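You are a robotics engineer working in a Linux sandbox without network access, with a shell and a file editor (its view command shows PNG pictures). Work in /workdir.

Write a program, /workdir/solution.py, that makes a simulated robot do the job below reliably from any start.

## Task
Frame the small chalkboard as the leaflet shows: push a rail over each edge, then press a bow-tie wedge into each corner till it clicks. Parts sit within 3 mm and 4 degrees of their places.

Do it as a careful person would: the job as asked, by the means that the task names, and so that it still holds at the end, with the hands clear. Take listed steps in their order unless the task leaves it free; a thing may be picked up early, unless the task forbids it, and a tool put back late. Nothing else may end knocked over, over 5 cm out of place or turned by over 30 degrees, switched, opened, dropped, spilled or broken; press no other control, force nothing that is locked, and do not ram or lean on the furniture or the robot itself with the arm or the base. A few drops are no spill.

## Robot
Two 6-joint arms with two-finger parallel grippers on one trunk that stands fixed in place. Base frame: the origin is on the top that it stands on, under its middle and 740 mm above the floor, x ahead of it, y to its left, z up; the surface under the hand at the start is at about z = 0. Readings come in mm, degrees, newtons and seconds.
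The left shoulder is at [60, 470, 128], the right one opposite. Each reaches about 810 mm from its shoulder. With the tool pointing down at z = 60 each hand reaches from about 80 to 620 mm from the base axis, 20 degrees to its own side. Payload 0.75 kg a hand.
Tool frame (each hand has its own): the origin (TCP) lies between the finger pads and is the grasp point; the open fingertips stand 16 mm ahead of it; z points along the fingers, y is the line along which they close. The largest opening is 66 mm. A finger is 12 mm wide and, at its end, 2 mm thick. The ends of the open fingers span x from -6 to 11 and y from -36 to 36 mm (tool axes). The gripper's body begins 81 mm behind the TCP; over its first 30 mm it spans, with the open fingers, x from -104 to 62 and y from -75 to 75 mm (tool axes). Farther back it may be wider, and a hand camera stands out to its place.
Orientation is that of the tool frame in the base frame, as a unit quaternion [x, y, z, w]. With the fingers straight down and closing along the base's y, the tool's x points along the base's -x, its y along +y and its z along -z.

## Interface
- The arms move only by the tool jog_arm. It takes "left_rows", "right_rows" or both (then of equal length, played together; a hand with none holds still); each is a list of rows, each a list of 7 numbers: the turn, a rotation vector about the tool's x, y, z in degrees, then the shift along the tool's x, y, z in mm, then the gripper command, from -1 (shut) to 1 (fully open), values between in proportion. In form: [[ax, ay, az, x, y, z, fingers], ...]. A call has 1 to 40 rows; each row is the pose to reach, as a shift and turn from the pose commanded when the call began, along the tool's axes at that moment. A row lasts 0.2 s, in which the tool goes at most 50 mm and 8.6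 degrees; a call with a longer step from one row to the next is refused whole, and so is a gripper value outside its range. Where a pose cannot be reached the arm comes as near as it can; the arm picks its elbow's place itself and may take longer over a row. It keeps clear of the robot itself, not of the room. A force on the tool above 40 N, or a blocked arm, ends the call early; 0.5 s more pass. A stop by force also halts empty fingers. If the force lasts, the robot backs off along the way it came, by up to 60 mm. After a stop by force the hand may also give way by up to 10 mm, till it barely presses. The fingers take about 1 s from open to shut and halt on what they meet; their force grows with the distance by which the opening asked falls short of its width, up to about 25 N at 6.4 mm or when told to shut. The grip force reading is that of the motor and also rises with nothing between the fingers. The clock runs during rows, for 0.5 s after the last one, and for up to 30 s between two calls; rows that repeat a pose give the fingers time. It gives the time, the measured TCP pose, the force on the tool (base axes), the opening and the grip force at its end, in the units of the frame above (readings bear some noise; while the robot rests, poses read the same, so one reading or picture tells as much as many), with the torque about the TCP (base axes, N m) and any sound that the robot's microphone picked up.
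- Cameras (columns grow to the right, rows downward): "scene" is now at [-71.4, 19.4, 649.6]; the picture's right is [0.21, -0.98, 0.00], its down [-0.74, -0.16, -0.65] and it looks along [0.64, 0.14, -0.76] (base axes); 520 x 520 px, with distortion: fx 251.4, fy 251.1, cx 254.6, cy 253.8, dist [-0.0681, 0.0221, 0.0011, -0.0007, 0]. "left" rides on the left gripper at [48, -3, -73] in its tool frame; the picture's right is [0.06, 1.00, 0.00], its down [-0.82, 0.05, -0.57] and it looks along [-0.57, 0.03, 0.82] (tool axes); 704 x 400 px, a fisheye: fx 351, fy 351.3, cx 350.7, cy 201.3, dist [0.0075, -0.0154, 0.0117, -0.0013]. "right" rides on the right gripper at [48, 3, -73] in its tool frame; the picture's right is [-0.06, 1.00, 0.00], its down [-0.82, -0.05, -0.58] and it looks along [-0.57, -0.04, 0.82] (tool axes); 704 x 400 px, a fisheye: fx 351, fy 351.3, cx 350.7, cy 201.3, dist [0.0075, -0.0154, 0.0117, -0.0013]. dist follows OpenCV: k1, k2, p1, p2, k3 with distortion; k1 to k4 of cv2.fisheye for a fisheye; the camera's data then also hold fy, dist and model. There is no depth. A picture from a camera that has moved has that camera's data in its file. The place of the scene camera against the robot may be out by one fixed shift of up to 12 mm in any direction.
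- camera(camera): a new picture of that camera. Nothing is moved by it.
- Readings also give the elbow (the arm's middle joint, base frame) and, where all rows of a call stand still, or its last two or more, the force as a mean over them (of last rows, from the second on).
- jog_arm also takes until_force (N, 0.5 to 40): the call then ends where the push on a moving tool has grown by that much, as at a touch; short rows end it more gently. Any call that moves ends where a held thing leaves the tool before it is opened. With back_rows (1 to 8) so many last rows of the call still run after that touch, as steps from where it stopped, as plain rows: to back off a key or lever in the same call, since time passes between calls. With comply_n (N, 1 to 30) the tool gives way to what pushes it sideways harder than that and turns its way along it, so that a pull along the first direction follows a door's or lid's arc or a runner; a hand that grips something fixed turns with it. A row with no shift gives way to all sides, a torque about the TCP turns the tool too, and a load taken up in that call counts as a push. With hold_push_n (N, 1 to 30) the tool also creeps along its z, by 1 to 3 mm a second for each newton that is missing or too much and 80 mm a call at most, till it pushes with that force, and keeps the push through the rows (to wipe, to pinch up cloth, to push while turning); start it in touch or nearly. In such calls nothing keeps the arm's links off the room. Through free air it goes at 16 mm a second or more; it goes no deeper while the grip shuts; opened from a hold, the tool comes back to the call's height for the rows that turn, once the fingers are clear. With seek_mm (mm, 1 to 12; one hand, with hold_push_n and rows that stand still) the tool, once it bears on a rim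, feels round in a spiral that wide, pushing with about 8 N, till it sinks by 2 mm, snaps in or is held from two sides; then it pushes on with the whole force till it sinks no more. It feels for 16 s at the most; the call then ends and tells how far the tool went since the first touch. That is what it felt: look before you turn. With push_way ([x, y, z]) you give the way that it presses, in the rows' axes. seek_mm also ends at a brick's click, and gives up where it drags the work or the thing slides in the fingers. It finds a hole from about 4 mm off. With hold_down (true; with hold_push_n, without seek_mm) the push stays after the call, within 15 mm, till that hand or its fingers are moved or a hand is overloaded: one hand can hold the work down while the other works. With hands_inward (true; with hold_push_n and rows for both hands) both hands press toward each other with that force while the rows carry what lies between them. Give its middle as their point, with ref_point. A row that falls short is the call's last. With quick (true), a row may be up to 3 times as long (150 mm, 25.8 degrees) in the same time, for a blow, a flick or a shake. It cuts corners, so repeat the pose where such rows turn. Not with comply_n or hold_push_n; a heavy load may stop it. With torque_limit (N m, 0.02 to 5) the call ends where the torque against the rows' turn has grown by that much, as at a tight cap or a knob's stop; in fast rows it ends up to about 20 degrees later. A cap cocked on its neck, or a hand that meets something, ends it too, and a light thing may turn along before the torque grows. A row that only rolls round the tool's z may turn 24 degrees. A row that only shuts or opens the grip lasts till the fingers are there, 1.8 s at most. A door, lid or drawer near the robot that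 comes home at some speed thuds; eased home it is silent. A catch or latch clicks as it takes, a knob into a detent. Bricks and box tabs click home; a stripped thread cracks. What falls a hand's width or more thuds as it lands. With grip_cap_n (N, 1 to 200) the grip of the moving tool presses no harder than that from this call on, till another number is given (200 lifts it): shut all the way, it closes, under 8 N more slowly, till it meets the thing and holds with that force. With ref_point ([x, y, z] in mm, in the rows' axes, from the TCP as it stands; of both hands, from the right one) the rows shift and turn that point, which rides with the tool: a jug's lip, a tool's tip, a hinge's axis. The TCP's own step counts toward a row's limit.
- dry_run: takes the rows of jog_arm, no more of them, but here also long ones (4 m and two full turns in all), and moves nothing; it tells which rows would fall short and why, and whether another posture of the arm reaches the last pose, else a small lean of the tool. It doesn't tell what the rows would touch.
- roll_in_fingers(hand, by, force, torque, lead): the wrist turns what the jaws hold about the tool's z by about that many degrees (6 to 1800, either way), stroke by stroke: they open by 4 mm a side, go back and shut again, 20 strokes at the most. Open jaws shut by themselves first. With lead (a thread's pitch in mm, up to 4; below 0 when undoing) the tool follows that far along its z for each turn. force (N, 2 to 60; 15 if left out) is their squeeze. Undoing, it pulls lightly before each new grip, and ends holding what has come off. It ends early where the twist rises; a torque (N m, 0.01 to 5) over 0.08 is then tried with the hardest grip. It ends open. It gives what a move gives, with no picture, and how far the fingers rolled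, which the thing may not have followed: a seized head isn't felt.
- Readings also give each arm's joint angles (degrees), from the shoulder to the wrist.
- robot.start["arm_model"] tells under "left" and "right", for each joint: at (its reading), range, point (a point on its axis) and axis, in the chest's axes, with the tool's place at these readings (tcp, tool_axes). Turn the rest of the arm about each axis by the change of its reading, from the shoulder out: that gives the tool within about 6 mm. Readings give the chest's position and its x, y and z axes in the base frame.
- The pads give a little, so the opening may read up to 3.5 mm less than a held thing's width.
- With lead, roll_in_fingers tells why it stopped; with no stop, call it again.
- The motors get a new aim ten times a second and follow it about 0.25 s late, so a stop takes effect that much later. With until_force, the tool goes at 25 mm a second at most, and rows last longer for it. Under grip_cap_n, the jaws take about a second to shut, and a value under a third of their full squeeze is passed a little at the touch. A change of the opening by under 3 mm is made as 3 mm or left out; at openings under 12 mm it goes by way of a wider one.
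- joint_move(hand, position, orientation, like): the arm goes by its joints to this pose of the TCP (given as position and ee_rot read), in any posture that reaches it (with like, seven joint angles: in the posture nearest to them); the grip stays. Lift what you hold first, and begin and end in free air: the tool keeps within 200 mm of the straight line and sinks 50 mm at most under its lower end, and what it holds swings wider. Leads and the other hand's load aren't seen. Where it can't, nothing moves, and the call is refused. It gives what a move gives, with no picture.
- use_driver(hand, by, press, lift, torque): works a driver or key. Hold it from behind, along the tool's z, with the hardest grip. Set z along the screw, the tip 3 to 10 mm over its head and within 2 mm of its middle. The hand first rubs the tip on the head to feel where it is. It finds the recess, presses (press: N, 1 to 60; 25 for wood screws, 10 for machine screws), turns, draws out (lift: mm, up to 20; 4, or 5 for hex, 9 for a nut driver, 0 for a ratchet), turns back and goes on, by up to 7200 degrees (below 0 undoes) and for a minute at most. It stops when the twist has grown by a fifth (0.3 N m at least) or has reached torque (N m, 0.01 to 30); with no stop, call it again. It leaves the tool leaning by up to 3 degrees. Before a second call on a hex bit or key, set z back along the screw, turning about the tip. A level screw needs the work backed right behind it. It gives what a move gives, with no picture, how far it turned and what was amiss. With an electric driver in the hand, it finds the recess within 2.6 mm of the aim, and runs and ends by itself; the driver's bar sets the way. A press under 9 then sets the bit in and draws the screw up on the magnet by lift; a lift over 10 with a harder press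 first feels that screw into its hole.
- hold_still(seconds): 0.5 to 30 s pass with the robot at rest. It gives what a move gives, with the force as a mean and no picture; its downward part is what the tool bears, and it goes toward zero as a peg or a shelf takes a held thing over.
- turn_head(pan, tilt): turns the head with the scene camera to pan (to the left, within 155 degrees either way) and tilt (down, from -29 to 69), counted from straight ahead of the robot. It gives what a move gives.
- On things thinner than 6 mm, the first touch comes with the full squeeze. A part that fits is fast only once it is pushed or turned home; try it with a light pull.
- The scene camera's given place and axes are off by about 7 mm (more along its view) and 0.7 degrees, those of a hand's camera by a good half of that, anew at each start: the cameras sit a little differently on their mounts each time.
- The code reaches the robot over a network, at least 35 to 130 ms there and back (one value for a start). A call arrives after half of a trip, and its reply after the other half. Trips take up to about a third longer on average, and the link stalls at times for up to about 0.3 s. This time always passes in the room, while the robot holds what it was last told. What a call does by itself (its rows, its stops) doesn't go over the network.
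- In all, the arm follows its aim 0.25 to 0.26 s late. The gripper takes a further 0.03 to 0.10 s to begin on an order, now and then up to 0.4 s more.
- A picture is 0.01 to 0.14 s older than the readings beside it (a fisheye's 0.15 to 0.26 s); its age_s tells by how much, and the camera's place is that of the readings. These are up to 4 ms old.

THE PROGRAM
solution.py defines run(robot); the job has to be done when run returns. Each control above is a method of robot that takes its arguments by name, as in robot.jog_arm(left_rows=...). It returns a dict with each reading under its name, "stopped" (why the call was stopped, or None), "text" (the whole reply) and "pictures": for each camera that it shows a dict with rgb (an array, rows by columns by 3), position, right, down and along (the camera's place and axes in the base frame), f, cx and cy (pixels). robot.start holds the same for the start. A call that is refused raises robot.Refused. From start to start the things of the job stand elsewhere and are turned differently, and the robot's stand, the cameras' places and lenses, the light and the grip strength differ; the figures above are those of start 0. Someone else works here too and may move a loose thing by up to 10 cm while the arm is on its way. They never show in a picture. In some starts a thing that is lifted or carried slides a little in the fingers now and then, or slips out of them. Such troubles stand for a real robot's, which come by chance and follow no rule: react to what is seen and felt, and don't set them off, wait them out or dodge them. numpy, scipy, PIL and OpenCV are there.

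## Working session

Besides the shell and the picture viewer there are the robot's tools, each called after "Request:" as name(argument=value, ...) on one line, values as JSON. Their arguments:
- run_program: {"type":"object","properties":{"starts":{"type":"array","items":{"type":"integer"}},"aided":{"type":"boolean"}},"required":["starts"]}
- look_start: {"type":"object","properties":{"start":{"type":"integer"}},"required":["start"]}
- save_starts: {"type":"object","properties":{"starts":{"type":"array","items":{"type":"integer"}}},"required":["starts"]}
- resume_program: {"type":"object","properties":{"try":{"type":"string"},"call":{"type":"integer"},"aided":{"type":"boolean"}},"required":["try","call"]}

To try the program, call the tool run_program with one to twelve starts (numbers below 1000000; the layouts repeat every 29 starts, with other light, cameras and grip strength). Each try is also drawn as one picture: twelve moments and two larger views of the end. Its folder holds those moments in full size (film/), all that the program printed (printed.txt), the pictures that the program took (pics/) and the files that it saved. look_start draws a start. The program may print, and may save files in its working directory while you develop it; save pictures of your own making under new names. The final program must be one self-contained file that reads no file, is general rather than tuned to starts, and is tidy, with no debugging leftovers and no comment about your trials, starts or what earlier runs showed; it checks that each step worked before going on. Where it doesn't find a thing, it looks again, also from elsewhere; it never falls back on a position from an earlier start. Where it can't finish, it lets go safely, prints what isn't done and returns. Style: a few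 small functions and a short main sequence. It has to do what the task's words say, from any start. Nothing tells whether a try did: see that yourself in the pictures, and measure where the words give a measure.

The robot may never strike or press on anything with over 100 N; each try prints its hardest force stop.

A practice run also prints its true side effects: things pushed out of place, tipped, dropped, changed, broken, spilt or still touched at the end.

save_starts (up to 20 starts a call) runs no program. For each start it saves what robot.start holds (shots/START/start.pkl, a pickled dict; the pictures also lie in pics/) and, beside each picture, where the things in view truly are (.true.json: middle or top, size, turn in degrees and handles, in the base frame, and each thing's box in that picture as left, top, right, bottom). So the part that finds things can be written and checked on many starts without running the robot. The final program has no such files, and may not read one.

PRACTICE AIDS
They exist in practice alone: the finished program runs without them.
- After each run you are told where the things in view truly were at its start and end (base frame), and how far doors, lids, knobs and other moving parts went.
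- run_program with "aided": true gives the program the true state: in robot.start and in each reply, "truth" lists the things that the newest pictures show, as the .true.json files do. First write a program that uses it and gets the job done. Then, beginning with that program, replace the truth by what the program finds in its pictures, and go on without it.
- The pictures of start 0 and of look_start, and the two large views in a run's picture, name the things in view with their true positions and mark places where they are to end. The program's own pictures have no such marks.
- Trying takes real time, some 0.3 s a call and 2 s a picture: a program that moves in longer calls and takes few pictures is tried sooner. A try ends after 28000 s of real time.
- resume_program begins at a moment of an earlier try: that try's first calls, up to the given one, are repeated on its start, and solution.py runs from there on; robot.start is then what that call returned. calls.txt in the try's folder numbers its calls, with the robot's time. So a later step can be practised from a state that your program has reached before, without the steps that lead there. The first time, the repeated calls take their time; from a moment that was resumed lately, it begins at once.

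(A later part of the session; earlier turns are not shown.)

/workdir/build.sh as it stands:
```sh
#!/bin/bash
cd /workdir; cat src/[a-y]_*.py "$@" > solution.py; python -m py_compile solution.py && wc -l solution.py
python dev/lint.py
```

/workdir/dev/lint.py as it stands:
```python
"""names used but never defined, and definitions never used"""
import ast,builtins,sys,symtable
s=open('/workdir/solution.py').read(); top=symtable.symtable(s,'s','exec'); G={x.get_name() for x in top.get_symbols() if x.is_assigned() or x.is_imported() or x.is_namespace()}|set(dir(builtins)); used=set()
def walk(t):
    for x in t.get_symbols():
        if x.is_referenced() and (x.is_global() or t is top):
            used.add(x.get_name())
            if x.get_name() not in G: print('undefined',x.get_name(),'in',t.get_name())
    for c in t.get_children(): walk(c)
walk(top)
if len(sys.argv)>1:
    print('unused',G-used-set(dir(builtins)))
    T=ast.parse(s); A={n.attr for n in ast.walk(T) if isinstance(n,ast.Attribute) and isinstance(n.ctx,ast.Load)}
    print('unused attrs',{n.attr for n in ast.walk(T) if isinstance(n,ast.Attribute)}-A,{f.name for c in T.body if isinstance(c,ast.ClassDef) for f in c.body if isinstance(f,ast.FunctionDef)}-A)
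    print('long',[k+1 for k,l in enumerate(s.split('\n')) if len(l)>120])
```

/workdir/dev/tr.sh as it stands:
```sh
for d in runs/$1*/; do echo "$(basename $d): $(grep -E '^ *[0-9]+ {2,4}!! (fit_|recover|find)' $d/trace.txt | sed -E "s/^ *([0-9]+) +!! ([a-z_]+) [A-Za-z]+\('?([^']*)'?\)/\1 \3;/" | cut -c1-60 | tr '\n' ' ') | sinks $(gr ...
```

Request:
run_program(starts=[124,125,126,127,128,129,130,131,132,133,134,135])

```text
start 124: the program ran to its end; ended at 2094 s after 1080 calls; force stops 0; side effects: none; picture: runs/076_start124/film.png
truly, at the start (base frame, mm): grooved frame rail middle [437.0, 385.0, 11.0], turned -180.0 degrees; grooved frame rail middle [343.0, -78.0, 11.0], turned 2.0 degrees; grooved frame rail middle [296.0, -190.0, 11.0], turned 29.0 degrees; grooved frame rail middle [367.0, 329.0, 11.0], turned -179.0 degrees; bow-tie wedge middle [222.0, 124.0, 7.0], turned 5.0 degrees; bow-tie wedge middle [458.0, 264.0, 7.0], turned 75.0 degrees; bow-tie wedge middle [486.0, -216.0, 7.0], turned -161.0 degrees; bow-tie wedge middle [163.0, 49.0, 7.0], turned 40.0 degrees; small lettered chalkboard middle [360.0, 125.0, 8.0], turned -90.0 degrees; pumpkin rib middle [365.0, -349.0, 67.0], turned 90.0 degrees; pumpkin rib middle [300.0, -349.0, 67.0], turned 90.0 degrees; pumpkin rib middle [430.0, -349.0, 67.0], turned 90.0 degrees; frame leaflet middle [611.0, 131.0, 133.0], turned -91.0 degrees
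truly, at the end (base frame, mm): grooved frame rail middle [360.0, 213.0, 11.0], turned -180.0 degrees; grooved frame rail middle [360.0, 29.0, 11.0], turned 0.0 degrees; grooved frame rail middle [268.0, 121.0, 11.0], turned -90.0 degrees; grooved frame rail middle [453.0, 121.0, 11.0], turned 90.0 degrees; bow-tie wedge middle [451.0, 211.0, 20.0], turned 90.0 degrees; bow-tie wedge middle [450.0, 31.0, 20.0], turned 0.0 degrees; bow-tie wedge middle [270.0, 211.0, 20.0], turned 0.0 degrees; bow-tie wedge middle [270.0, 31.0, 20.0], turned -90.0 degrees; pumpkin rib middle [300.0, -349.0, 67.0], turned 90.0 degrees; pumpkin rib middle [365.0, -349.0, 67.0], turned 90.0 degrees; pumpkin rib middle [430.0, -349.0, 67.0], turned 90.0 degrees; slotted oak stand middle [365.0, -535.0, 64.0], turned -90.0 degrees; lantern roof middle [285.0, 672.0, 34.0], turned -88.0 degrees; carrying ring middle [150.0, 730.0, 24.0], turned -60.0 degrees; grooved corner post middle [310.0, 800.0, 70.0], turned 0.0 degrees; grooved corner post middle [380.0, 800.0, 70.0], turned 90.0 degrees
The chalkboard is framed.
cpu 53.11588436 calls 1080 pics 151

start 125: the program ran to its end; ended at 1184 s after 674 calls; force stops 0; side effects: none; picture: runs/076_start125/film.png
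truly, at the start (base frame, mm): grooved frame rail middle [303.0, 445.0, 11.0], turned -52.0 degrees; grooved frame rail middle [256.0, -61.0, 11.0], turned -3.0 degrees; grooved frame rail middle [205.0, -130.0, 11.0], turned 1.0 degrees; grooved frame rail middle [260.0, 310.0, 11.0], turned 180.0 degrees; bow-tie wedge middle [317.0, 242.0, 7.0], turned -80.0 degrees; bow-tie wedge middle [111.0, 162.0, 7.0], turned -146.0 degrees; bow-tie wedge middle [145.0, 78.0, 7.0], turned -76.0 degrees; bow-tie wedge middle [319.0, -231.0, 7.0], turned 175.0 degrees; pumpkin leaflet middle [519.0, -535.0, 133.0], turned -90.0 degrees; pumpkin rib middle [330.0, -349.0, 67.0], turned 90.0 degrees; pumpkin rib middle [265.0, -349.0, 67.0], turned 90.0 degrees; slotted oak stand middle [265.0, -535.0, 64.0], turned -90.0 degrees; pumpkin rib middle [200.0, -349.0, 67.0], turned 90.0 degrees; lantern roof middle [185.0, 672.0, 34.0], turned -88.0 degrees; mug middle [535.0, 685.0, 48.0], turned 60.0 degrees; grooved corner post middle [280.0, 800.0, 70.0], turned 90.0 degrees
truly, at the end (base frame, mm): grooved frame rail middle [262.0, 219.0, 11.0], turned 180.0 degrees; grooved frame rail middle [260.0, 35.0, 11.0], turned 0.0 degrees; grooved frame rail middle [169.0, 128.0, 11.0], turned -91.0 degrees; grooved frame rail middle [353.0, 126.0, 11.0], turned 89.0 degrees; bow-tie wedge middle [352.0, 216.0, 20.0], turned -91.0 degrees; bow-tie wedge middle [170.0, 38.0, 20.0], turned -91.0 degrees; bow-tie wedge middle [350.0, 36.0, 20.0], turned -1.0 degrees; bow-tie wedge middle [172.0, 218.0, 20.0], turned -1.0 degrees; pumpkin rib middle [265.0, -349.0, 67.0], turned 90.0 degrees; pumpkin rib middle [200.0, -349.0, 67.0], turned 90.0 degrees; pumpkin rib middle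 [330.0, -349.0, 67.0], turned 90.0 degrees; slotted oak stand middle [265.0, -535.0, 64.0], turned -90.0 degrees; lantern roof middle [185.0, 672.0, 34.0], turned -88.0 degrees; pumpkin leaflet middle [519.0, -535.0, 133.0], turned -90.0 degrees; grooved corner post middle [280.0, 800.0, 70.0], turned 90.0 degrees; grooved corner post middle [210.0, 800.0, 70.0], turned 0.0 degrees
The chalkboard is framed.
cpu 35.784363604 calls 674 pics 105

start 126: the program ran to its end; ended at 1243 s after 676 calls; force stops 0; side effects: none; picture: runs/076_start126/film.png
truly, at the start (base frame, mm): grooved frame rail middle [349.0, 372.0, 11.0], turned 179.0 degrees; grooved frame rail middle [318.0, -7.0, 11.0], turned 8.0 degrees; grooved frame rail middle [267.0, -128.0, 11.0], turned 21.0 degrees; grooved frame rail middle [291.0, 273.0, 11.0], turned 176.0 degrees; bow-tie wedge middle [310.0, 448.0, 7.0], turned 104.0 degrees; bow-tie wedge middle [549.0, 482.0, 7.0], turned 7.0 degrees; bow-tie wedge middle [468.0, -190.0, 7.0], turned 50.0 degrees; bow-tie wedge middle [277.0, -222.0, 7.0], turned 29.0 degrees; small lettered chalkboard middle [360.0, 125.0, 8.0], turned -90.0 degrees; frame leaflet middle [619.0, 125.0, 133.0], turned -90.0 degrees; pumpkin rib middle [365.0, -349.0, 67.0], turned 90.0 degrees; pumpkin rib middle [300.0, -349.0, 67.0], turned 90.0 degrees; pumpkin rib middle [430.0, -349.0, 67.0], turned 90.0 degrees
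truly, at the end (base frame, mm): grooved frame rail middle [361.0, 218.0, 11.0], turned -180.0 degrees; grooved frame rail middle [269.0, 126.0, 11.0], turned -90.0 degrees; grooved frame rail middle [362.0, 34.0, 11.0], turned 0.0 degrees; grooved frame rail middle [454.0, 126.0, 11.0], turned 90.0 degrees; bow-tie wedge middle [272.0, 36.0, 20.0], turned -90.0 degrees; bow-tie wedge middle [452.0, 36.0, 20.0], turned -180.0 degrees; bow-tie wedge middle [451.0, 216.0, 20.0], turned 90.0 degrees; bow-tie wedge middle [271.0, 216.0, 20.0], turned -180.0 degrees; pumpkin rib middle [300.0, -349.0, 67.0], turned 90.0 degrees; pumpkin rib middle [365.0, -349.0, 67.0], turned 90.0 degrees; pumpkin rib middle [430.0, -349.0, 67.0], turned 90.0 degrees; slotted oak stand middle [365.0, -535.0, 64.0], turned -90.0 degrees; lantern roof middle [285.0, 672.0, 34.0], turned -88.0 degrees; carrying ring middle [150.0, 730.0, 24.0], turned -60.0 degrees; grooved corner post middle [310.0, 800.0, 70.0], turned 0.0 degrees; grooved corner post middle [380.0, 800.0, 70.0], turned 90.0 degrees
The chalkboard is framed.
cpu 35.428527502 calls 676 pics 101

start 127: the program ran to its end; ended at 1309 s after 737 calls; force stops 0; side effects: none; picture: runs/076_start127/film.png
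truly, at the start (base frame, mm): grooved frame rail middle [280.0, 339.0, 11.0], turned -173.0 degrees; grooved frame rail middle [303.0, -33.0, 11.0], turned 163.0 degrees; grooved frame rail middle [359.0, -126.0, 11.0], turned -1.0 degrees; grooved frame rail middle [267.0, 268.0, 11.0], turned 1.0 degrees; bow-tie wedge middle [293.0, 425.0, 7.0], turned -18.0 degrees; bow-tie wedge middle [222.0, 422.0, 7.0], turned -142.0 degrees; bow-tie wedge middle [134.0, -201.0, 7.0], turned 55.0 degrees; bow-tie wedge middle [420.0, -200.0, 7.0], turned -12.0 degrees; small lettered chalkboard middle [360.0, 125.0, 8.0], turned -90.0 degrees; frame leaflet middle [594.0, 114.0, 133.0], turned -87.0 degrees; pumpkin rib middle [300.0, -349.0, 67.0], turned 90.0 degrees; pumpkin rib middle [365.0, -349.0, 67.0], turned 90.0 degrees; pumpkin rib middle [430.0, -349.0, 67.0], turned 90.0 degrees
truly, at the end (base frame, mm): grooved frame rail middle [363.0, 215.0, 11.0], turned 179.0 degrees; grooved frame rail middle [270.0, 124.0, 11.0], turned -91.0 degrees; grooved frame rail middle [361.0, 31.0, 11.0], turned -1.0 degrees; grooved frame rail middle [454.0, 123.0, 11.0], turned 89.0 degrees; bow-tie wedge middle [271.0, 34.0, 20.0], turned -91.0 degrees; bow-tie wedge middle [451.0, 32.0, 20.0], turned 179.0 degrees; bow-tie wedge middle [273.0, 214.0, 20.0], turned 179.0 degrees; bow-tie wedge middle [453.0, 213.0, 20.0], turned 90.0 degrees; pumpkin rib middle [300.0, -349.0, 67.0], turned 90.0 degrees; pumpkin rib middle [365.0, -349.0, 67.0], turned 90.0 degrees; pumpkin rib middle [430.0, -349.0, 67.0], turned 90.0 degrees; slotted oak stand middle [365.0, -535.0, 64.0], turned -90.0 degrees; lantern roof middle [285.0, 672.0, 34.0], turned -88.0 degrees; carrying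 ring middle [150.0, 730.0, 24.0], turned -60.0 degrees; grooved corner post middle [310.0, 800.0, 70.0], turned 0.0 degrees; grooved corner post middle [380.0, 800.0, 70.0], turned 90.0 degrees
The chalkboard is framed.
cpu 35.914143639 calls 737 pics 107

start 128: the program ran to its end; ended at 1144 s after 634 calls; force stops 0; side effects: none; picture: runs/076_start128/film.png
truly, at the start (base frame, mm): grooved frame rail middle [331.0, 423.0, 11.0], turned 174.0 degrees; grooved frame rail middle [309.0, -3.0, 11.0], turned 3.0 degrees; grooved frame rail middle [428.0, -98.0, 11.0], turned -11.0 degrees; grooved frame rail middle [142.0, 240.0, 11.0], turned -148.0 degrees; bow-tie wedge middle [279.0, 495.0, 7.0], turned 14.0 degrees; bow-tie wedge middle [525.0, 480.0, 7.0], turned 123.0 degrees; bow-tie wedge middle [508.0, -205.0, 7.0], turned 7.0 degrees; bow-tie wedge middle [343.0, -247.0, 7.0], turned -158.0 degrees; small lettered chalkboard middle [360.0, 125.0, 8.0], turned -90.0 degrees; pumpkin rib middle [300.0, -349.0, 67.0], turned 90.0 degrees; frame leaflet middle [609.0, 181.0, 133.0], turned -94.0 degrees; pumpkin rib middle [365.0, -349.0, 67.0], turned 90.0 degrees; lantern roof middle [285.0, 672.0, 34.0], turned -88.0 degrees; pumpkin rib middle [430.0, -349.0, 67.0], turned 90.0 degrees
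truly, at the end (base frame, mm): grooved frame rail middle [362.0, 218.0, 11.0], turned 179.0 degrees; grooved frame rail middle [269.0, 128.0, 11.0], turned -91.0 degrees; grooved frame rail middle [360.0, 34.0, 11.0], turned -1.0 degrees; grooved frame rail middle [453.0, 125.0, 11.0], turned 89.0 degrees; bow-tie wedge middle [270.0, 38.0, 20.0], turned -91.0 degrees; bow-tie wedge middle [450.0, 35.0, 20.0], turned -1.0 degrees; bow-tie wedge middle [453.0, 215.0, 20.0], turned 89.0 degrees; bow-tie wedge middle [272.0, 218.0, 20.0], turned -1.0 degrees; pumpkin rib middle [300.0, -349.0, 67.0], turned 90.0 degrees; pumpkin rib middle [365.0, -349.0, 67.0], turned 90.0 degrees; pumpkin rib middle [430.0, -349.0, 67.0], turned 90.0 degrees; slotted oak stand middle [365.0, -535.0, 64.0], turned -90.0 degrees; lantern roof middle [285.0, 672.0, 34.0], turned -88.0 degrees; carrying ring middle [150.0, 730.0, 24.0], turned -60.0 degrees; grooved corner post middle [310.0, 800.0, 70.0], turned 0.0 degrees; grooved corner post middle [380.0, 800.0, 70.0], turned 90.0 degrees
The chalkboard is framed.
cpu 34.376474375 calls 634 pics 96

start 129: the program ran to its end; ended at 1106 s after 600 calls; force stops 0; side effects: none; picture: runs/076_start129/film.png
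truly, at the start (base frame, mm): grooved frame rail middle [313.0, 392.0, 11.0], turned -167.0 degrees; grooved frame rail middle [315.0, -24.0, 11.0], turned 161.0 degrees; grooved frame rail middle [446.0, -115.0, 11.0], turned -1.0 degrees; grooved frame rail middle [249.0, 302.0, 11.0], turned 175.0 degrees; bow-tie wedge middle [182.0, 140.0, 7.0], turned 0.0 degrees; bow-tie wedge middle [483.0, 462.0, 7.0], turned -104.0 degrees; bow-tie wedge middle [287.0, -139.0, 7.0], turned 161.0 degrees; bow-tie wedge middle [380.0, -205.0, 7.0], turned 177.0 degrees; pumpkin rib middle [365.0, -349.0, 67.0], turned 90.0 degrees; small lettered chalkboard middle [360.0, 125.0, 8.0], turned -90.0 degrees; pumpkin rib middle [300.0, -349.0, 67.0], turned 90.0 degrees; pumpkin rib middle [430.0, -349.0, 67.0], turned 90.0 degrees; frame leaflet middle [586.0, 185.0, 133.0], turned -90.0 degrees
truly, at the end (base frame, mm): grooved frame rail middle [360.0, 217.0, 11.0], turned 180.0 degrees; grooved frame rail middle [267.0, 125.0, 11.0], turned -90.0 degrees; grooved frame rail middle [360.0, 33.0, 11.0], turned 0.0 degrees; grooved frame rail middle [452.0, 124.0, 11.0], turned 90.0 degrees; bow-tie wedge middle [450.0, 34.0, 20.0], turned 180.0 degrees; bow-tie wedge middle [269.0, 35.0, 20.0], turned 90.0 degrees; bow-tie wedge middle [450.0, 214.0, 20.0], turned -90.0 degrees; bow-tie wedge middle [270.0, 216.0, 20.0], turned 0.0 degrees; pumpkin rib middle [300.0, -349.0, 67.0], turned 90.0 degrees; pumpkin rib middle [365.0, -349.0, 67.0], turned 90.0 degrees; pumpkin rib middle [430.0, -349.0, 67.0], turned 90.0 degrees; slotted oak stand middle [365.0, -535.0, 64.0], turned -90.0 degrees; lantern roof middle [285.0, 672.0, 34.0], turned -88.0 degrees; carrying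 ring middle [150.0, 730.0, 24.0], turned -60.0 degrees; grooved corner post middle [310.0, 800.0, 70.0], turned 0.0 degrees; grooved corner post middle [380.0, 800.0, 70.0], turned 90.0 degrees
The chalkboard is framed.
cpu 30.294960552 calls 600 pics 81

start 130: the program ran to its end; ended at 1029 s after 576 calls; force stops 0; side effects: none; picture: runs/076_start130/film.png
truly, at the start (base frame, mm): grooved frame rail middle [300.0, 372.0, 11.0], turned -176.0 degrees; grooved frame rail middle [373.0, -46.0, 11.0], turned 2.0 degrees; grooved frame rail middle [284.0, -119.0, 11.0], turned -2.0 degrees; grooved frame rail middle [298.0, 282.0, 11.0], turned 177.0 degrees; bow-tie wedge middle [468.0, 353.0, 7.0], turned 3.0 degrees; bow-tie wedge middle [191.0, 451.0, 7.0], turned -97.0 degrees; bow-tie wedge middle [507.0, -139.0, 7.0], turned 157.0 degrees; bow-tie wedge middle [361.0, -235.0, 7.0], turned 22.0 degrees; small lettered chalkboard middle [360.0, 125.0, 8.0], turned -90.0 degrees; pumpkin rib middle [365.0, -349.0, 67.0], turned 90.0 degrees; frame leaflet middle [602.0, 119.0, 133.0], turned -89.0 degrees; pumpkin rib middle [300.0, -349.0, 67.0], turned 90.0 degrees; pumpkin rib middle [430.0, -349.0, 67.0], turned 90.0 degrees
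truly, at the end (base frame, mm): grooved frame rail middle [360.0, 218.0, 11.0], turned -180.0 degrees; grooved frame rail middle [363.0, 34.0, 11.0], turned 0.0 degrees; grooved frame rail middle [269.0, 126.0, 11.0], turned -89.0 degrees; grooved frame rail middle [454.0, 127.0, 11.0], turned 91.0 degrees; bow-tie wedge middle [273.0, 36.0, 20.0], turned -89.0 degrees; bow-tie wedge middle [453.0, 37.0, 20.0], turned 0.0 degrees; bow-tie wedge middle [451.0, 217.0, 20.0], turned -90.0 degrees; bow-tie wedge middle [270.0, 216.0, 20.0], turned -180.0 degrees; pumpkin rib middle [300.0, -349.0, 67.0], turned 90.0 degrees; pumpkin rib middle [365.0, -349.0, 67.0], turned 90.0 degrees; pumpkin rib middle [430.0, -349.0, 67.0], turned 90.0 degrees; slotted oak stand middle [365.0, -535.0, 64.0], turned -90.0 degrees; lantern roof middle [285.0, 672.0, 34.0], turned -88.0 degrees; carrying ring middle [150.0, 730.0, 24.0], turned -60.0 degrees; grooved corner post middle [310.0, 800.0, 70.0], turned 0.0 degrees; grooved corner post middle [380.0, 800.0, 70.0], turned 90.0 degrees
The chalkboard is framed.
cpu 32.09239605 calls 576 pics 89

start 131: the program ran to its end; ended at 1504 s after 839 calls; force stops 0; side effects: none; picture: runs/076_start131/film.png
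truly, at the start (base frame, mm): grooved frame rail middle [292.0, 434.0, 11.0], turned 0.0 degrees; grooved frame rail middle [133.0, 138.0, 11.0], turned 79.0 degrees; grooved frame rail middle [185.0, -77.0, 11.0], turned -27.0 degrees; grooved frame rail middle [276.0, 352.0, 11.0], turned 170.0 degrees; bow-tie wedge middle [367.0, 559.0, 7.0], turned 114.0 degrees; bow-tie wedge middle [197.0, 513.0, 7.0], turned -101.0 degrees; bow-tie wedge middle [460.0, -121.0, 7.0], turned 63.0 degrees; bow-tie wedge middle [374.0, 22.0, 7.0], turned 145.0 degrees; slotted oak stand middle [315.0, -485.0, 64.0], turned -90.0 degrees; pumpkin leaflet middle [569.0, -485.0, 133.0], turned -90.0 degrees; pumpkin rib middle [380.0, -299.0, 67.0], turned 90.0 degrees; pumpkin rib middle [315.0, -299.0, 67.0], turned 90.0 degrees; pumpkin rib middle [250.0, -299.0, 67.0], turned 90.0 degrees; small lettered chalkboard middle [310.0, 175.0, 8.0], turned -90.0 degrees; frame leaflet middle [542.0, 194.0, 133.0], turned -92.0 degrees
truly, at the end (base frame, mm): grooved frame rail middle [311.0, 269.0, 11.0], turned -180.0 degrees; grooved frame rail middle [220.0, 176.0, 11.0], turned -89.0 degrees; grooved frame rail middle [313.0, 84.0, 11.0], turned 1.0 degrees; grooved frame rail middle [404.0, 177.0, 11.0], turned 91.0 degrees; bow-tie wedge middle [403.0, 87.0, 20.0], turned 0.0 degrees; bow-tie wedge middle [223.0, 86.0, 20.0], turned 90.0 degrees; bow-tie wedge middle [221.0, 266.0, 20.0], turned -179.0 degrees; bow-tie wedge middle [401.0, 267.0, 20.0], turned -89.0 degrees; pumpkin rib middle [250.0, -299.0, 67.0], turned 90.0 degrees; pumpkin rib middle [315.0, -299.0, 67.0], turned 90.0 degrees; pumpkin rib middle [380.0, -299.0, 67.0], turned 90.0 degrees; slotted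 oak stand middle [315.0, -485.0, 64.0], turned -90.0 degrees; lantern roof middle [235.0, 722.0, 34.0], turned -88.0 degrees; pumpkin leaflet middle [569.0, -485.0, 133.0], turned -90.0 degrees; small lettered chalkboard middle [312.0, 176.0, 8.0], turned -89.0 degrees; grooved corner post middle [260.0, 850.0, 70.0], turned 0.0 degrees
The chalkboard is framed.
cpu 38.19192169 calls 839 pics 110

start 132: the program ran to its end; ended at 1337 s after 723 calls; force stops 0; side effects: none; picture: runs/076_start132/film.png
truly, at the start (base frame, mm): grooved frame rail middle [360.0, 380.0, 11.0], turned 180.0 degrees; grooved frame rail middle [323.0, -18.0, 11.0], turned 174.0 degrees; grooved frame rail middle [381.0, -121.0, 11.0], turned -10.0 degrees; grooved frame rail middle [380.0, 288.0, 11.0], turned -21.0 degrees; bow-tie wedge middle [203.0, 447.0, 7.0], turned 95.0 degrees; bow-tie wedge middle [424.0, 476.0, 7.0], turned -82.0 degrees; bow-tie wedge middle [296.0, -222.0, 7.0], turned -122.0 degrees; bow-tie wedge middle [566.0, -127.0, 7.0], turned -173.0 degrees; small lettered chalkboard middle [360.0, 125.0, 8.0], turned -90.0 degrees; frame leaflet middle [611.0, 119.0, 133.0], turned -89.0 degrees; pumpkin rib middle [300.0, -349.0, 67.0], turned 90.0 degrees; pumpkin rib middle [365.0, -349.0, 67.0], turned 90.0 degrees; pumpkin rib middle [430.0, -349.0, 67.0], turned 90.0 degrees
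truly, at the end (base frame, mm): grooved frame rail middle [363.0, 217.0, 11.0], turned 180.0 degrees; grooved frame rail middle [270.0, 125.0, 11.0], turned -90.0 degrees; grooved frame rail middle [362.0, 33.0, 11.0], turned 0.0 degrees; grooved frame rail middle [454.0, 125.0, 11.0], turned 90.0 degrees; bow-tie wedge middle [272.0, 35.0, 20.0], turned -91.0 degrees; bow-tie wedge middle [452.0, 34.0, 20.0], turned 0.0 degrees; bow-tie wedge middle [273.0, 215.0, 20.0], turned 0.0 degrees; bow-tie wedge middle [452.0, 215.0, 20.0], turned -90.0 degrees; pumpkin rib middle [300.0, -349.0, 67.0], turned 90.0 degrees; pumpkin rib middle [365.0, -349.0, 67.0], turned 90.0 degrees; pumpkin rib middle [430.0, -349.0, 67.0], turned 90.0 degrees; slotted oak stand middle [365.0, -535.0, 64.0], turned -90.0 degrees; lantern roof middle [285.0, 672.0, 34.0], turned -88.0 degrees; carrying ring middle [150.0, 730.0, 24.0], turned -60.0 degrees; grooved corner post middle [310.0, 800.0, 70.0], turned 0.0 degrees; grooved corner post middle [380.0, 800.0, 70.0], turned 90.0 degrees
The chalkboard is framed.
cpu 37.518100039 calls 723 pics 102

start 133: the program ran to its end; ended at 1239 s after 684 calls; force stops 0; side effects: none; picture: runs/076_start133/film.png
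truly, at the start (base frame, mm): grooved frame rail middle [327.0, 376.0, 11.0], turned 177.0 degrees; grooved frame rail middle [307.0, -3.0, 11.0], turned -173.0 degrees; grooved frame rail middle [338.0, -107.0, 11.0], turned -16.0 degrees; grooved frame rail middle [336.0, 318.0, 11.0], turned -180.0 degrees; bow-tie wedge middle [179.0, 159.0, 7.0], turned 72.0 degrees; bow-tie wedge middle [322.0, 446.0, 7.0], turned -35.0 degrees; bow-tie wedge middle [530.0, -89.0, 7.0], turned 88.0 degrees; bow-tie wedge middle [345.0, -277.0, 7.0], turned -168.0 degrees; small lettered chalkboard middle [360.0, 125.0, 8.0], turned -90.0 degrees; pumpkin rib middle [365.0, -349.0, 67.0], turned 90.0 degrees; pumpkin rib middle [300.0, -349.0, 67.0], turned 90.0 degrees; pumpkin rib middle [430.0, -349.0, 67.0], turned 90.0 degrees; frame leaflet middle [598.0, 184.0, 133.0], turned -93.0 degrees
truly, at the end (base frame, mm): grooved frame rail middle [361.0, 218.0, 11.0], turned -180.0 degrees; grooved frame rail middle [270.0, 125.0, 11.0], turned -89.0 degrees; grooved frame rail middle [364.0, 34.0, 11.0], turned 1.0 degrees; grooved frame rail middle [455.0, 126.0, 11.0], turned 91.0 degrees; bow-tie wedge middle [454.0, 36.0, 20.0], turned -179.0 degrees; bow-tie wedge middle [273.0, 35.0, 20.0], turned -89.0 degrees; bow-tie wedge middle [451.0, 216.0, 20.0], turned 90.0 degrees; bow-tie wedge middle [271.0, 215.0, 20.0], turned 1.0 degrees; pumpkin rib middle [300.0, -349.0, 67.0], turned 90.0 degrees; pumpkin rib middle [365.0, -349.0, 67.0], turned 90.0 degrees; pumpkin rib middle [430.0, -349.0, 67.0], turned 90.0 degrees; slotted oak stand middle [365.0, -535.0, 64.0], turned -90.0 degrees; lantern roof middle [285.0, 672.0, 34.0], turned -88.0 degrees; carrying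 ring middle [150.0, 730.0, 24.0], turned -60.0 degrees; grooved corner post middle [310.0, 800.0, 70.0], turned 0.0 degrees; grooved corner post middle [380.0, 800.0, 70.0], turned 90.0 degrees
The chalkboard is framed.
cpu 38.140167127 calls 684 pics 96

start 134: the program ran to its end; ended at 1248 s after 665 calls; force stops 0; side effects: none; picture: runs/076_start134/film.png
truly, at the start (base frame, mm): grooved frame rail middle [348.0, 401.0, 11.0], turned -172.0 degrees; grooved frame rail middle [297.0, -24.0, 11.0], turned -4.0 degrees; grooved frame rail middle [351.0, -112.0, 11.0], turned 4.0 degrees; grooved frame rail middle [279.0, 274.0, 11.0], turned 173.0 degrees; bow-tie wedge middle [331.0, 474.0, 7.0], turned 83.0 degrees; bow-tie wedge middle [451.0, 492.0, 7.0], turned -87.0 degrees; bow-tie wedge middle [290.0, -221.0, 7.0], turned -119.0 degrees; bow-tie wedge middle [228.0, 60.0, 7.0], turned 65.0 degrees; small lettered chalkboard middle [360.0, 125.0, 8.0], turned -90.0 degrees; pumpkin rib middle [300.0, -349.0, 67.0], turned 90.0 degrees; frame leaflet middle [591.0, 212.0, 133.0], turned -93.0 degrees; pumpkin rib middle [365.0, -349.0, 67.0], turned 90.0 degrees; lantern roof middle [285.0, 672.0, 34.0], turned -88.0 degrees; pumpkin rib middle [430.0, -349.0, 67.0], turned 90.0 degrees; grooved corner post middle [380.0, 800.0, 70.0], turned 90.0 degrees; grooved corner post middle [310.0, 800.0, 70.0], turned 0.0 degrees
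truly, at the end (base frame, mm): grooved frame rail middle [360.0, 216.0, 11.0], turned 180.0 degrees; grooved frame rail middle [362.0, 32.0, 11.0], turned 0.0 degrees; grooved frame rail middle [269.0, 124.0, 11.0], turned -90.0 degrees; grooved frame rail middle [453.0, 124.0, 11.0], turned 90.0 degrees; bow-tie wedge middle [271.0, 34.0, 20.0], turned -90.0 degrees; bow-tie wedge middle [452.0, 34.0, 20.0], turned 0.0 degrees; bow-tie wedge middle [270.0, 215.0, 20.0], turned 0.0 degrees; bow-tie wedge middle [451.0, 214.0, 20.0], turned 90.0 degrees; pumpkin rib middle [300.0, -349.0, 67.0], turned 90.0 degrees; pumpkin rib middle [365.0, -349.0, 67.0], turned 90.0 degrees; pumpkin rib middle [430.0, -349.0, 67.0], turned 90.0 degrees; slotted oak stand middle [365.0, -535.0, 64.0], turned -90.0 degrees; lantern roof middle [285.0, 672.0, 34.0], turned -88.0 degrees; carrying ring middle [150.0, 730.0, 24.0], turned -60.0 degrees; grooved corner post middle [310.0, 800.0, 70.0], turned 0.0 degrees; grooved corner post middle [380.0, 800.0, 70.0], turned 90.0 degrees
The chalkboard is framed.
cpu 37.016351232 calls 665 pics 99

start 135: the program ran to its end; ended at 1498 s after 790 calls; force stops 0; side effects: none; picture: runs/076_start135/film.png
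truly, at the start (base frame, mm): grooved frame rail middle [222.0, 284.0, 11.0], turned -172.0 degrees; grooved frame rail middle [177.0, -63.0, 11.0], turned -1.0 degrees; grooved frame rail middle [164.0, -161.0, 11.0], turned 0.0 degrees; grooved frame rail middle [112.0, 125.0, 11.0], turned 96.0 degrees; bow-tie wedge middle [337.0, 491.0, 7.0], turned -53.0 degrees; bow-tie wedge middle [379.0, 246.0, 7.0], turned 124.0 degrees; bow-tie wedge middle [372.0, -216.0, 7.0], turned 61.0 degrees; bow-tie wedge middle [241.0, -250.0, 7.0], turned 128.0 degrees; frame leaflet middle [518.0, 96.0, 133.0], turned -90.0 degrees; small lettered chalkboard middle [260.0, 125.0, 8.0], turned -90.0 degrees; pumpkin rib middle [330.0, -349.0, 67.0], turned 90.0 degrees; pumpkin rib middle [265.0, -349.0, 67.0], turned 90.0 degrees; pumpkin rib middle [200.0, -349.0, 67.0], turned 90.0 degrees
truly, at the end (base frame, mm): grooved frame rail middle [257.0, 218.0, 11.0], turned 179.0 degrees; grooved frame rail middle [349.0, 125.0, 11.0], turned 90.0 degrees; grooved frame rail middle [257.0, 34.0, 11.0], turned 0.0 degrees; grooved frame rail middle [164.0, 127.0, 11.0], turned -90.0 degrees; bow-tie wedge middle [166.0, 37.0, 20.0], turned -90.0 degrees; bow-tie wedge middle [347.0, 35.0, 20.0], turned -1.0 degrees; bow-tie wedge middle [347.0, 215.0, 20.0], turned 90.0 degrees; bow-tie wedge middle [167.0, 217.0, 20.0], turned 0.0 degrees; pumpkin rib middle [265.0, -349.0, 67.0], turned 90.0 degrees; pumpkin rib middle [200.0, -349.0, 67.0], turned 90.0 degrees; pumpkin rib middle [330.0, -349.0, 67.0], turned 90.0 degrees; slotted oak stand middle [265.0, -535.0, 64.0], turned -90.0 degrees; lantern roof middle [185.0, 672.0, 34.0], turned -88.0 degrees; pumpkin leaflet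 middle [519.0, -535.0, 133.0], turned -90.0 degrees; grooved corner post middle [280.0, 800.0, 70.0], turned 90.0 degrees; grooved corner post middle [210.0, 800.0, 70.0], turned 0.0 degrees
The chalkboard is framed.
cpu 38.077322818 calls 790 pics 93
```

```bash
cd /workdir; bash dev/tr.sh 076; rm -rf dev/src_076; cp -r src dev/src_076
```

```text
076_start124: 32 a part is not where it was; 424 a part slipped out of the fingers; 509 the rails do not meet in a corner; 810 a wedge does not go into its socket;  | sinks 6.6 -1.4 4.8 -2.8 -1.6 -1.9 -1.7 -1.0 3.2 5.2 
076_start125:  | sinks 4.0 4.9 4.6 4.9 
076_start126: 507 the fingers missed a part;  | sinks 4.3 -1.0 2.8 4.5 4.4 
076_start127: 621 the right hand does not get where it is to go;  | sinks 5.2 3.9 -0.9 -0.8 2.3 3.1 
076_start128:  | sinks 3.2 2.4 2.8 3.7 
076_start129:  | sinks 3.7 -0.6 4.8 4.7 2.6 
076_start130:  | sinks 4.8 4.9 3.4 4.3 
076_start131: 591 a wedge does not go into its socket;  | sinks 3.9 3.8 0.1 1.6 1.1 -0.2 -0.3 1.4 4.2 
076_start132: 269 the rails do not meet in a corner;  | sinks 5.2 6.0 1.3 0.8 2.6 3.2 
076_start133: 214 a part slipped out of the fingers;  | sinks 3.9 5.0 3.8 -5.1 4.1 
076_start134: 122 a part is not where it was;  | sinks 3.6 2.2 4.0 -1.7 3.0 
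076_start135: 99 a part is not where it was;  | sinks 4.6 5.3 0.3 0.3 2.6 2.0 1.1 -1.9 -0.5 1.3 
```

View /workdir/runs/076_start124/film.png

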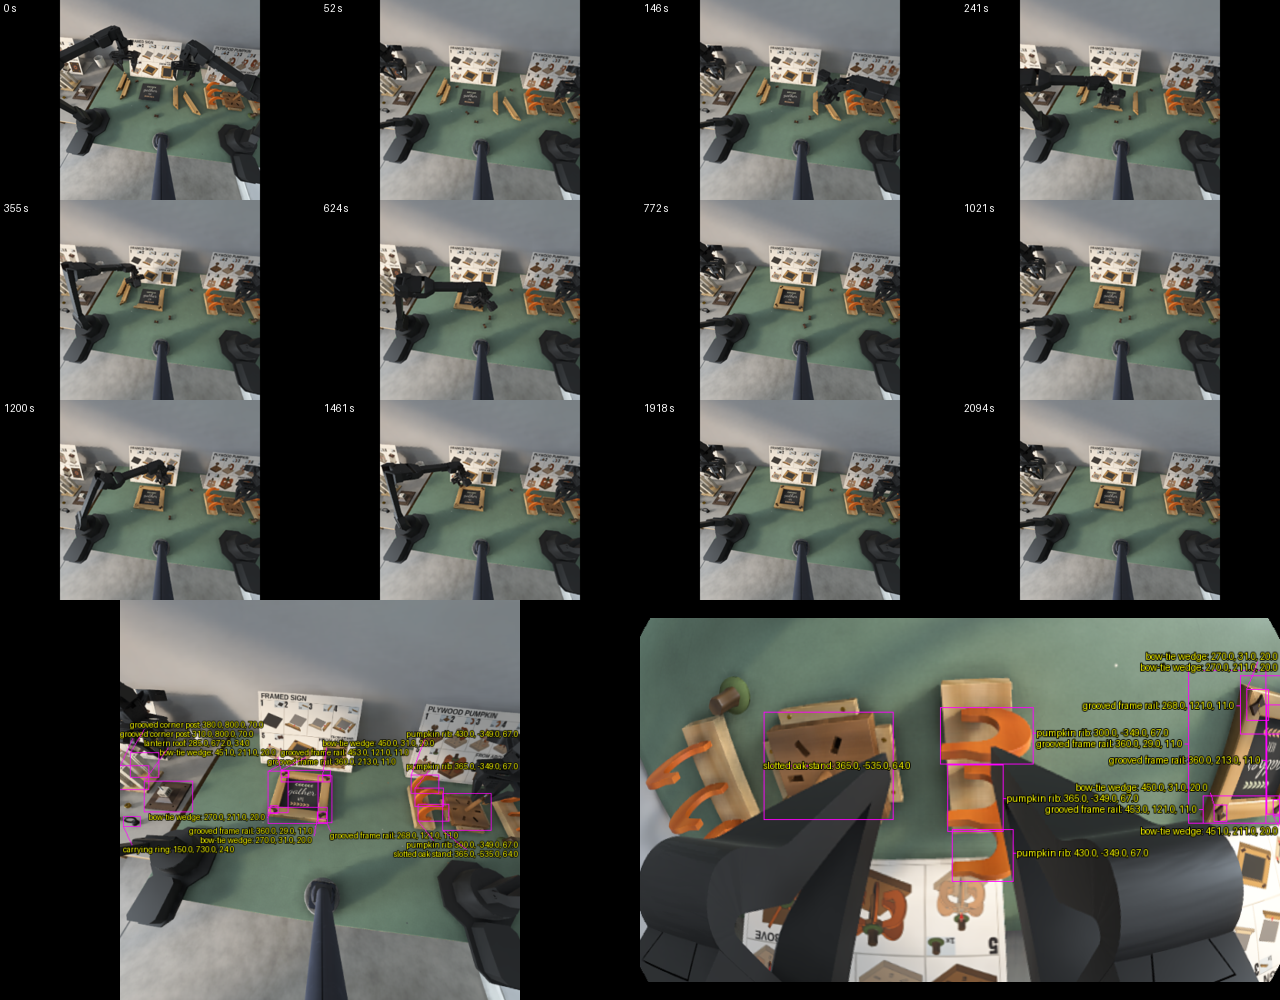

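```bash
cd /workdir; ./build.sh; python dev/lint.py 1; cat src/a_*.py src/b_*.py src/d_*.py
```

```text
1644 solution.py
unused {'run', 'RAIL_PROFILE'}
unused attrs set() {'__init__'}
long []
"""Frames the chalkboard: four rails over its edges, then a wedge into each corner.

The head camera finds the parts. Each hand camera calibrates its arm on the board and
measures every part again before and after it is touched. The left hand assembles; the
right hand only brings over what the left cannot reach. Units: mm, degrees, newtons.
"""
import contextlib
import copy
import itertools
import random

import cv2
import numpy as np
from scipy.linalg import block_diag
from scipy.ndimage import (distance_transform_edt, gaussian_filter1d, grey_closing, map_coordinates, maximum_filter,
                           white_tophat)
from scipy.spatial import ConvexHull
from scipy.spatial.transform import Rotation


class Trouble(Exception):
    """A step did not work."""


# ---------------------------------------------------------------- geometry

def turn(vector):
    return cv2.Rodrigues(np.radians(np.asarray(vector, float)))[0]


def rotvec(R):
    return Rotation.from_matrix(R).as_rotvec(degrees=True)


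def rx(a):
    return turn([a, 0, 0])


def ry(a):
    return turn([0, a, 0])


def rz(a):
    return turn([0, 0, a])


def wrap(a, period=360):
    return (a + period / 2) % period - period / 2


def bearing(v):
    return np.degrees(np.arctan2(v[1], v[0]))


def norm(v):
    return np.linalg.norm(v, axis=-1)


def on_mat(pose, z=0.0):
    """The point at height z over a pose (x, y, yaw)."""
    return np.array([pose[0], pose[1], z])


def shifted(pose, x, y, yaw=0.0):
    """The pose that lies at (x, y, yaw) as seen from the given one."""
    return pose + rz(pose[2]) @ [x, y, yaw]


def relative(pose, to):
    x, y, yaw = rz(-to[2]) @ (pose - to)
    return np.array([x, y, wrap(yaw)])


UP = np.array([0.0, 0.0, 1.0])
DOWN = np.diag([-1.0, 1.0, -1.0])
SHOULDER = np.array([60.0, 470.0, 128.0])
UPPER_ARM = np.array([59.55, 0.0, 300.04])
FOREARM, HAND = 300.0, 199.75
FLANGE = ry(-90) @ DOWN


def forward(side, q):
    """Tool position and axes at the joint angles q; side is 1 (left) or -1."""
    base = rz(-side * q[0])
    fore = base @ ry(q[1] + q[2] - 90)
    R = fore @ rx(-side * q[3]) @ ry(q[4]) @ rx(-side * q[5]) @ FLANGE
    wrist = SHOULDER * [1, side, 1] + base @ ry(q[1]) @ UPPER_ARM + FOREARM * fore[:, 0]
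    return wrist + HAND * R[:, 2], R


def inverse(side, p, R):
    """Joint angles for a tool pose; beyond its reach the arm is stretched out."""
    d = p - HAND * R[:, 2] - SHOULDER * [1, side, 1]
    upper = norm(UPPER_ARM)
    span = min(norm(d), upper + FOREARM - 1e-6)
    crank = np.arctan2(UPPER_ARM[0], UPPER_ARM[2])
    lift = np.arccos((upper**2 + span**2 - FOREARM**2) / (2 * upper * span))
    bend = np.arccos((upper**2 + FOREARM**2 - span**2) / (2 * upper * FOREARM))
    q2, q3 = np.degrees([np.arctan2(norm(d[:2]), d[2]) - lift - crank, np.pi - bend + crank])
    M = (rz(bearing(d)) @ ry(q2 + q3 - 90)).T @ R @ FLANGE.T
    return np.array([-side * bearing(d), q2, q3, -side * bearing([-M[2, 0], M[1, 0]]),
                     np.degrees(np.arccos(M[0, 0])), -side * bearing([M[0, 2], M[0, 1]])])


# ---------------------------------------------------------------- shapes

class Shape:
    """Points along the edges of a thing made of convex pieces (which may join at x = 0)."""

    def __init__(self, material, pieces, spacing, footprint=None, rims=()):
        self.material, self.footprint, self.pieces = material, footprint, np.array(pieces)
        self.middle = UP * self.pieces[..., 2].max() / 2
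        self.hull = np.unique(ConvexHull(np.vstack(pieces)).equations.round(4), axis=0)
        edges = []
        for corners in map(np.array, pieces):
            hull = ConvexHull(corners)
            faces = hull.equations[:, :3]
            for i, k in itertools.product(range(len(faces)), range(3)):
                j = hull.neighbors[i, k]
                a, b = corners[np.delete(hull.simplices[i], k)]
                if j > i and faces[i] @ faces[j] < 0.9999 and (a[0] or b[0]):
                    edges.append((a, b, faces[i], faces[j], False))
        for rim in map(np.array, rims):
            for a, b in zip(rim, rim[1:]):
                inward = rim.mean(0) - (a + b) / 2
                edges.append((a, b, UP, inward / norm(inward) - UP, True))
        rows = []
        for a, b, *rest in edges:
            n = max(1, int(norm(b - a) / (1 if rest[-1] else spacing)))
            rows += [(a + (b - a) * (k + 0.5) / n, (b - a) / norm(b - a), *rest) for k in range(n)]
        self.points, self.along, self.face, self.next_face, self.is_rim = map(np.array, zip(*rows))

    def only(self, kept):
        """The same shape with just some of its points."""
        shape = copy.copy(self)
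        for name in 'points', 'along', 'face', 'next_face', 'is_rim':
            setattr(shape, name, getattr(self, name)[kept])
        return shape

    def outline(self, eye):
        """Which of the points lie on a contour as seen from eye."""
        sight = eye - self.points
        return self.is_rim | ((sight * self.face).sum(1) * (sight * self.next_face).sum(1) < 0)

    def distance(self, points):
        """About how far points in the shape's frame are outside it."""
        return (points @ self.hull[:, :3].T + self.hull[:, 3]).max(-1)

    def hides(self, points, eye):
        """Which of the points are behind the shape or right beside it, as seen from eye."""
        rate = (eye - points) @ self.hull[:, :3].T + 1e-9
        crossing = (1.5 - points @ self.hull[:, :3].T - self.hull[:, 3]) / rate
        return np.where(rate < 0, crossing, 0).max(1).clip(0) < np.where(rate > 0, crossing, 1).min(1)


def pocket_rim(end):
    """Rim of the half socket in the mitre at one end (1 or -1) of a rail."""
    corners = [(5.25, 0), (9.2, 14.2), (-9.2, 14.2), (-5.25, 0)]
    return [[end * x, y, 22] for x, y, _ in (shifted(np.array([90, 2, 135]), *c) for c in corners)]


def wedge_half(end):
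    """Corners of one half of a wedge, which is chamfered above and below."""
    return [[end * x, sign * (4.97 + x * 0.29 - inset), z] for z, inset in ((0, 1.4), (1.4, 0), (12.7, 0), (14, 1.3))
            for x in (0, 14.05 - inset) for sign in (-1, 1)]


def finger_tip(sign, width):
    """Corners of the last 30 mm of a finger, in the tool frame."""
    return [[x, sign * (width / 2 + y), z]
            for xs, ys, z in [((9.1, -0.8), (-0.56, 1.06), 16), ((14.4, -14.1), (3.56, 16.5), -14)]
            for x in xs for y in ys]


RAIL_PROFILE = [(-18, 0), (18, 0), (18, 19.8), (15.8, 22), (-15.8, 22), (-18, 19.8)]
BOARD = Shape('slate', [list(itertools.product((-80, 80), (-80, 80), (6, 10)))], 5,
              [(-80, -80), (80, -80), (80, 80), (-80, 80)])
RAIL = Shape('brown', [[(end * (92 - y), y, z) for end in (-1, 1) for y, z in RAIL_PROFILE]], 4,
             [(-110, -18), (110, -18), (74, 18), (-74, 18)], [pocket_rim(1), pocket_rim(-1)])
POCKETS = [RAIL.only(RAIL.is_rim & (end * RAIL.points[:, 0] > 0)) for end in (1, -1)]
ENDS = RAIL.only(abs(RAIL.along[:, 0]) < 0.9)
WEDGE = Shape('walnut', [wedge_half(1), wedge_half(-1)], 1.5,
              [(-14, -9), (0, -5), (14, -9), (14, 9), (0, 5), (-14, 9)])
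FINGERS = Shape('dark', [finger_tip(sign, 66) for sign in (-1, 1)], 2)
TIP = np.array([4.0, 0.0, 17.9])
HAND_POINTS = np.array([(x, sign * y, z) for sign in (-1, 1) for x, y, z in [
    (4, 27, 10), (-14, 37, -14), (14, 37, -14), (-28, 43, -60), (28, 43, -60), (-25, 75, -81), (25, 75, -81),
    (62, 10, -73), (-65, 35, -100), (-104, 35, -105), (-104, 35, -145), (45, 45, -200), (-45, 45, -200)]])


# ---------------------------------------------------------------- what is known

class World:
    """One joint estimate of the robot's errors and of the parts' poses, and what else stands about."""

    def __init__(self, robot):
        self.robot, self.x, self.cov = robot, np.zeros(0), np.zeros((0, 0))
        self.board, self.parts, self.rails, self.wedges = None, [], {}, {}
        self.room, self.stray, self.phantoms, self.clicks, self.rim_depths = None, None, [], 0, {}
        self.left, self.right, self.head = Arm(self, 'left'), Arm(self, 'right'), Head(self)

    def add(self, sigmas):
        self.x = np.append(self.x, np.zeros(len(sigmas)))
        self.cov = block_diag(self.cov, np.diag(np.square(sigmas)))
        return slice(len(self.x) - len(sigmas), len(self.x))

    def frame(self):
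        return [self.board, *self.rails.values()]

    def loose(self, shape=None):
        placed = self.frame() + list(self.wedges.values())
        return [part for part in self.parts if part not in placed and shape in (None, part.shape)]

    def others(self, part):
        return [other for other in self.parts if other is not part]

    def allow_shift(self, sigma):
        for part in self.frame():
            part.put(part.pose, sigma)

    def home(self, edge, out=0.0):
        """The pose of the rail of an edge, or that many mm short of it."""
        return shifted(shifted(self.board.pose, 0, 0, edge), 0, -92 - out)

    def centre_board(self):
        """Once its edges are hidden in the rails, the board is where they are."""
        offs = [relative(shifted(rail.pose, 0, 92, -edge), self.board.pose) for edge, rail in self.rails.items()]
        if (np.ptp(offs, axis=0) < [7, 7, 3]).all():
            self.board.put(shifted(self.board.pose, *np.median(offs, 0)), 0.5)

    def meeting(self, corner):
        """The two rails of a corner, which is named after the edge that it follows."""
        return self.rails[corner], self.rails[(corner + 90) % 360]

    def pockets(self, corner):
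        """The wedge's pose in a corner by each of its two rails."""
        return [shifted(rail.pose, 90 * end, 2, 45 * end) for rail, end in zip(self.meeting(corner), (1, -1))]

    def socket(self, corner):
        one, other = self.pockets(corner)
        return shifted(one, *relative(other, one) / 2)


class Part:
    """A thing that lies flat at height z, with its pose (x, y, yaw) kept in the world's estimate."""

    def __init__(self, world, shape, pose):
        self.world, self.shape, self.slot = world, shape, world.add(np.zeros(3))
        self.z, self.missed, self.tried = 0.0, False, []
        self.put(pose, 6)

    @property
    def pose(self):
        return self.world.x[self.slot].copy()

    def put(self, pose, sigma):
        """The part may have moved: it is now about at pose."""
        world = self.world
        world.x[self.slot] = pose
        world.cov[self.slot, self.slot] += np.diag([1, 1, 9 if self.shape is WEDGE else 0.5]) * sigma**2
        if self not in world.parts:
            world.parts.append(self)

    def points(self, pose=None):
        pose = self.pose if pose is None else pose
        return self.shape.points @ rz(pose[2]).T + on_mat(pose, self.z)

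    def distance(self, points):
        return self.shape.distance((points - on_mat(self.pose, self.z)) @ rz(self.pose[2]))


def misfit(part, goal):
    """About how far the ends of a rail, or the board's corners, are from where they belong."""
    return norm(relative(part.pose, goal) * [1, 1, 1.6])


class Room:
    """The free space round all that is neither mat nor part, from one picture of the head camera."""
    CELL, LEVEL = 5.0, 10.0

    def __init__(self, picture, parts):
        self.grid = grid_around((340, 130), 700, self.CELL)
        levels = np.arange(0, 300, self.LEVEL)
        standing = np.ones(self.grid.shape[:2], bool)
        for part in parts:
            standing &= ~covered(self.grid, part.shape, part.pose, 12)
        height = np.zeros(standing.shape)
        for z in levels:
            standing &= picture.from_above('mat', self.grid, z) < 0.2
            height += self.LEVEL * standing
        # Low things may be open at their edge, so they count as high as what is right behind it.
        low = (height > 25) & (height <= 200)
        height = np.where(low, maximum_filter(height * low, 13), height * (height > 200))
        # The tall things are leaflets, which lean back from their foot.
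        behind_foot = np.zeros(height.shape)
        for k in range(1, height.shape[1]):
            behind_foot[:, k] = (behind_foot[:, k - 1] + self.CELL) * (height[:, k] > 0)
        beyond_mat = (height[:, abs(self.grid[0, :, 0] - 420) < 220] > 200).mean(1) > 0.9
        height = np.where(height > 200, np.minimum(height, 2 * behind_foot), height)
        # What stands on the next table keeps back from its edge.
        height[beyond_mat] = np.minimum(height, 0.8 * self.CELL * distance_transform_edt(height))[beyond_mat]
        self.free = self.CELL * np.array([distance_transform_edt(height <= z) - distance_transform_edt(height > z)
                                          for z in levels - self.LEVEL * (levels > 0)], np.float32)

    def clearance(self, points):
        """Level distance from each point to the nearest obstacle of its height."""
        cells = (points - on_mat(self.grid[0, 0])) / [self.CELL, self.CELL, self.LEVEL]
        return map_coordinates(self.free, np.moveaxis(cells, -1, 0)[[2, 1, 0]], order=1, mode='nearest')


class Eye:
    """A camera whose errors are part of the world's estimate."""
    load = None

    def in_hand(self):
        return [self.load.seen()] if self.load else []

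    def measure(self, picture, reach, part=None, offset=(0, 0)):
        """Fits the frame, and a part if one is given, to a picture; tells whether they are really there.

        The offset tells about how far from their places they seem to lie."""
        world, n = self.world, len(self.world.x)
        parts = list(dict.fromkeys([part or world.board] + world.frame()))
        everything = list(dict.fromkeys(parts + world.parts))
        in_hand = self.in_hand()

        def placed(x):
            p, R = self.camera(x)
            p, R = p + x[n:n + 3], turn(x[n + 3:]) @ R
            return [(part.shape, R.T @ rz(x[part.slot][2]), R.T @ (on_mat(x[part.slot], part.z) - p))
                    for part in everything] + in_hand

        jitter = np.diag(np.square([0.3] * 3 + [0.1] * 3))
        x, cov, share, shares = fit(picture, placed, np.append(world.x, np.zeros(6)), block_diag(world.cov, jitter),
                                    reach, len(parts), -np.pad(offset, (n, 4)))
        if part and part.shape is RAIL:
            good = shares[0] > 0.3 and ends_seen(picture, *placed(x))
        else:
            good = min(shares) > 0.33 if part else share > 0.5
        if good:
            world.x, world.cov = x[:n].copy(), cov[:n, :n]
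            picture.p, picture.R = self.camera()
        return good

    def measure_socket(self, picture, corner):
        """Measures the frame, and then each half of one socket by its rim alone."""
        rails = self.world.meeting(corner)

        def placed(x):
            p, R = self.camera()
            return [(pocket, R.T @ rz(rail.pose[2]), R.T @ (on_mat(rail.pose[:2] + shift) - p))
                    for pocket, rail, shift in zip(POCKETS, rails, x.reshape(2, 2))] + self.in_hand()

        for sigma, reach in (1.2, 10), (5, 36):
            self.world.allow_shift(sigma)
            self.measure(picture, reach)
            x, _, share, _ = fit(picture, placed, np.zeros(4), np.eye(4), 6, 2)
            if share > 0.65:
                for rail, shift in zip(rails, x.reshape(2, 2)):
                    rail.put(rail.pose + [*shift, 0], 0.3)
                return True
        return False


class Head(Eye):
    def __init__(self, world):
        self.world, self.slot = world, world.add([9.0] * 3 + [0.7] * 3)
        self.pan = world.robot.start['head pan, tilt'][0]

    def picture(self, pan=0, tilt=55):
        self.world.robot.turn_head(pan=self.pan + pan, tilt=tilt)
        picture = Picture(self.world.robot.camera(camera='scene')['pictures']['scene'])
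        self.stated = picture.p, picture.R
        picture.p, picture.R = self.camera()
        return picture

    def camera(self, x=None):
        errors = (self.world.x if x is None else x)[self.slot]
        return self.stated[0] + errors[:3], self.stated[1] @ turn(errors[3:])
```

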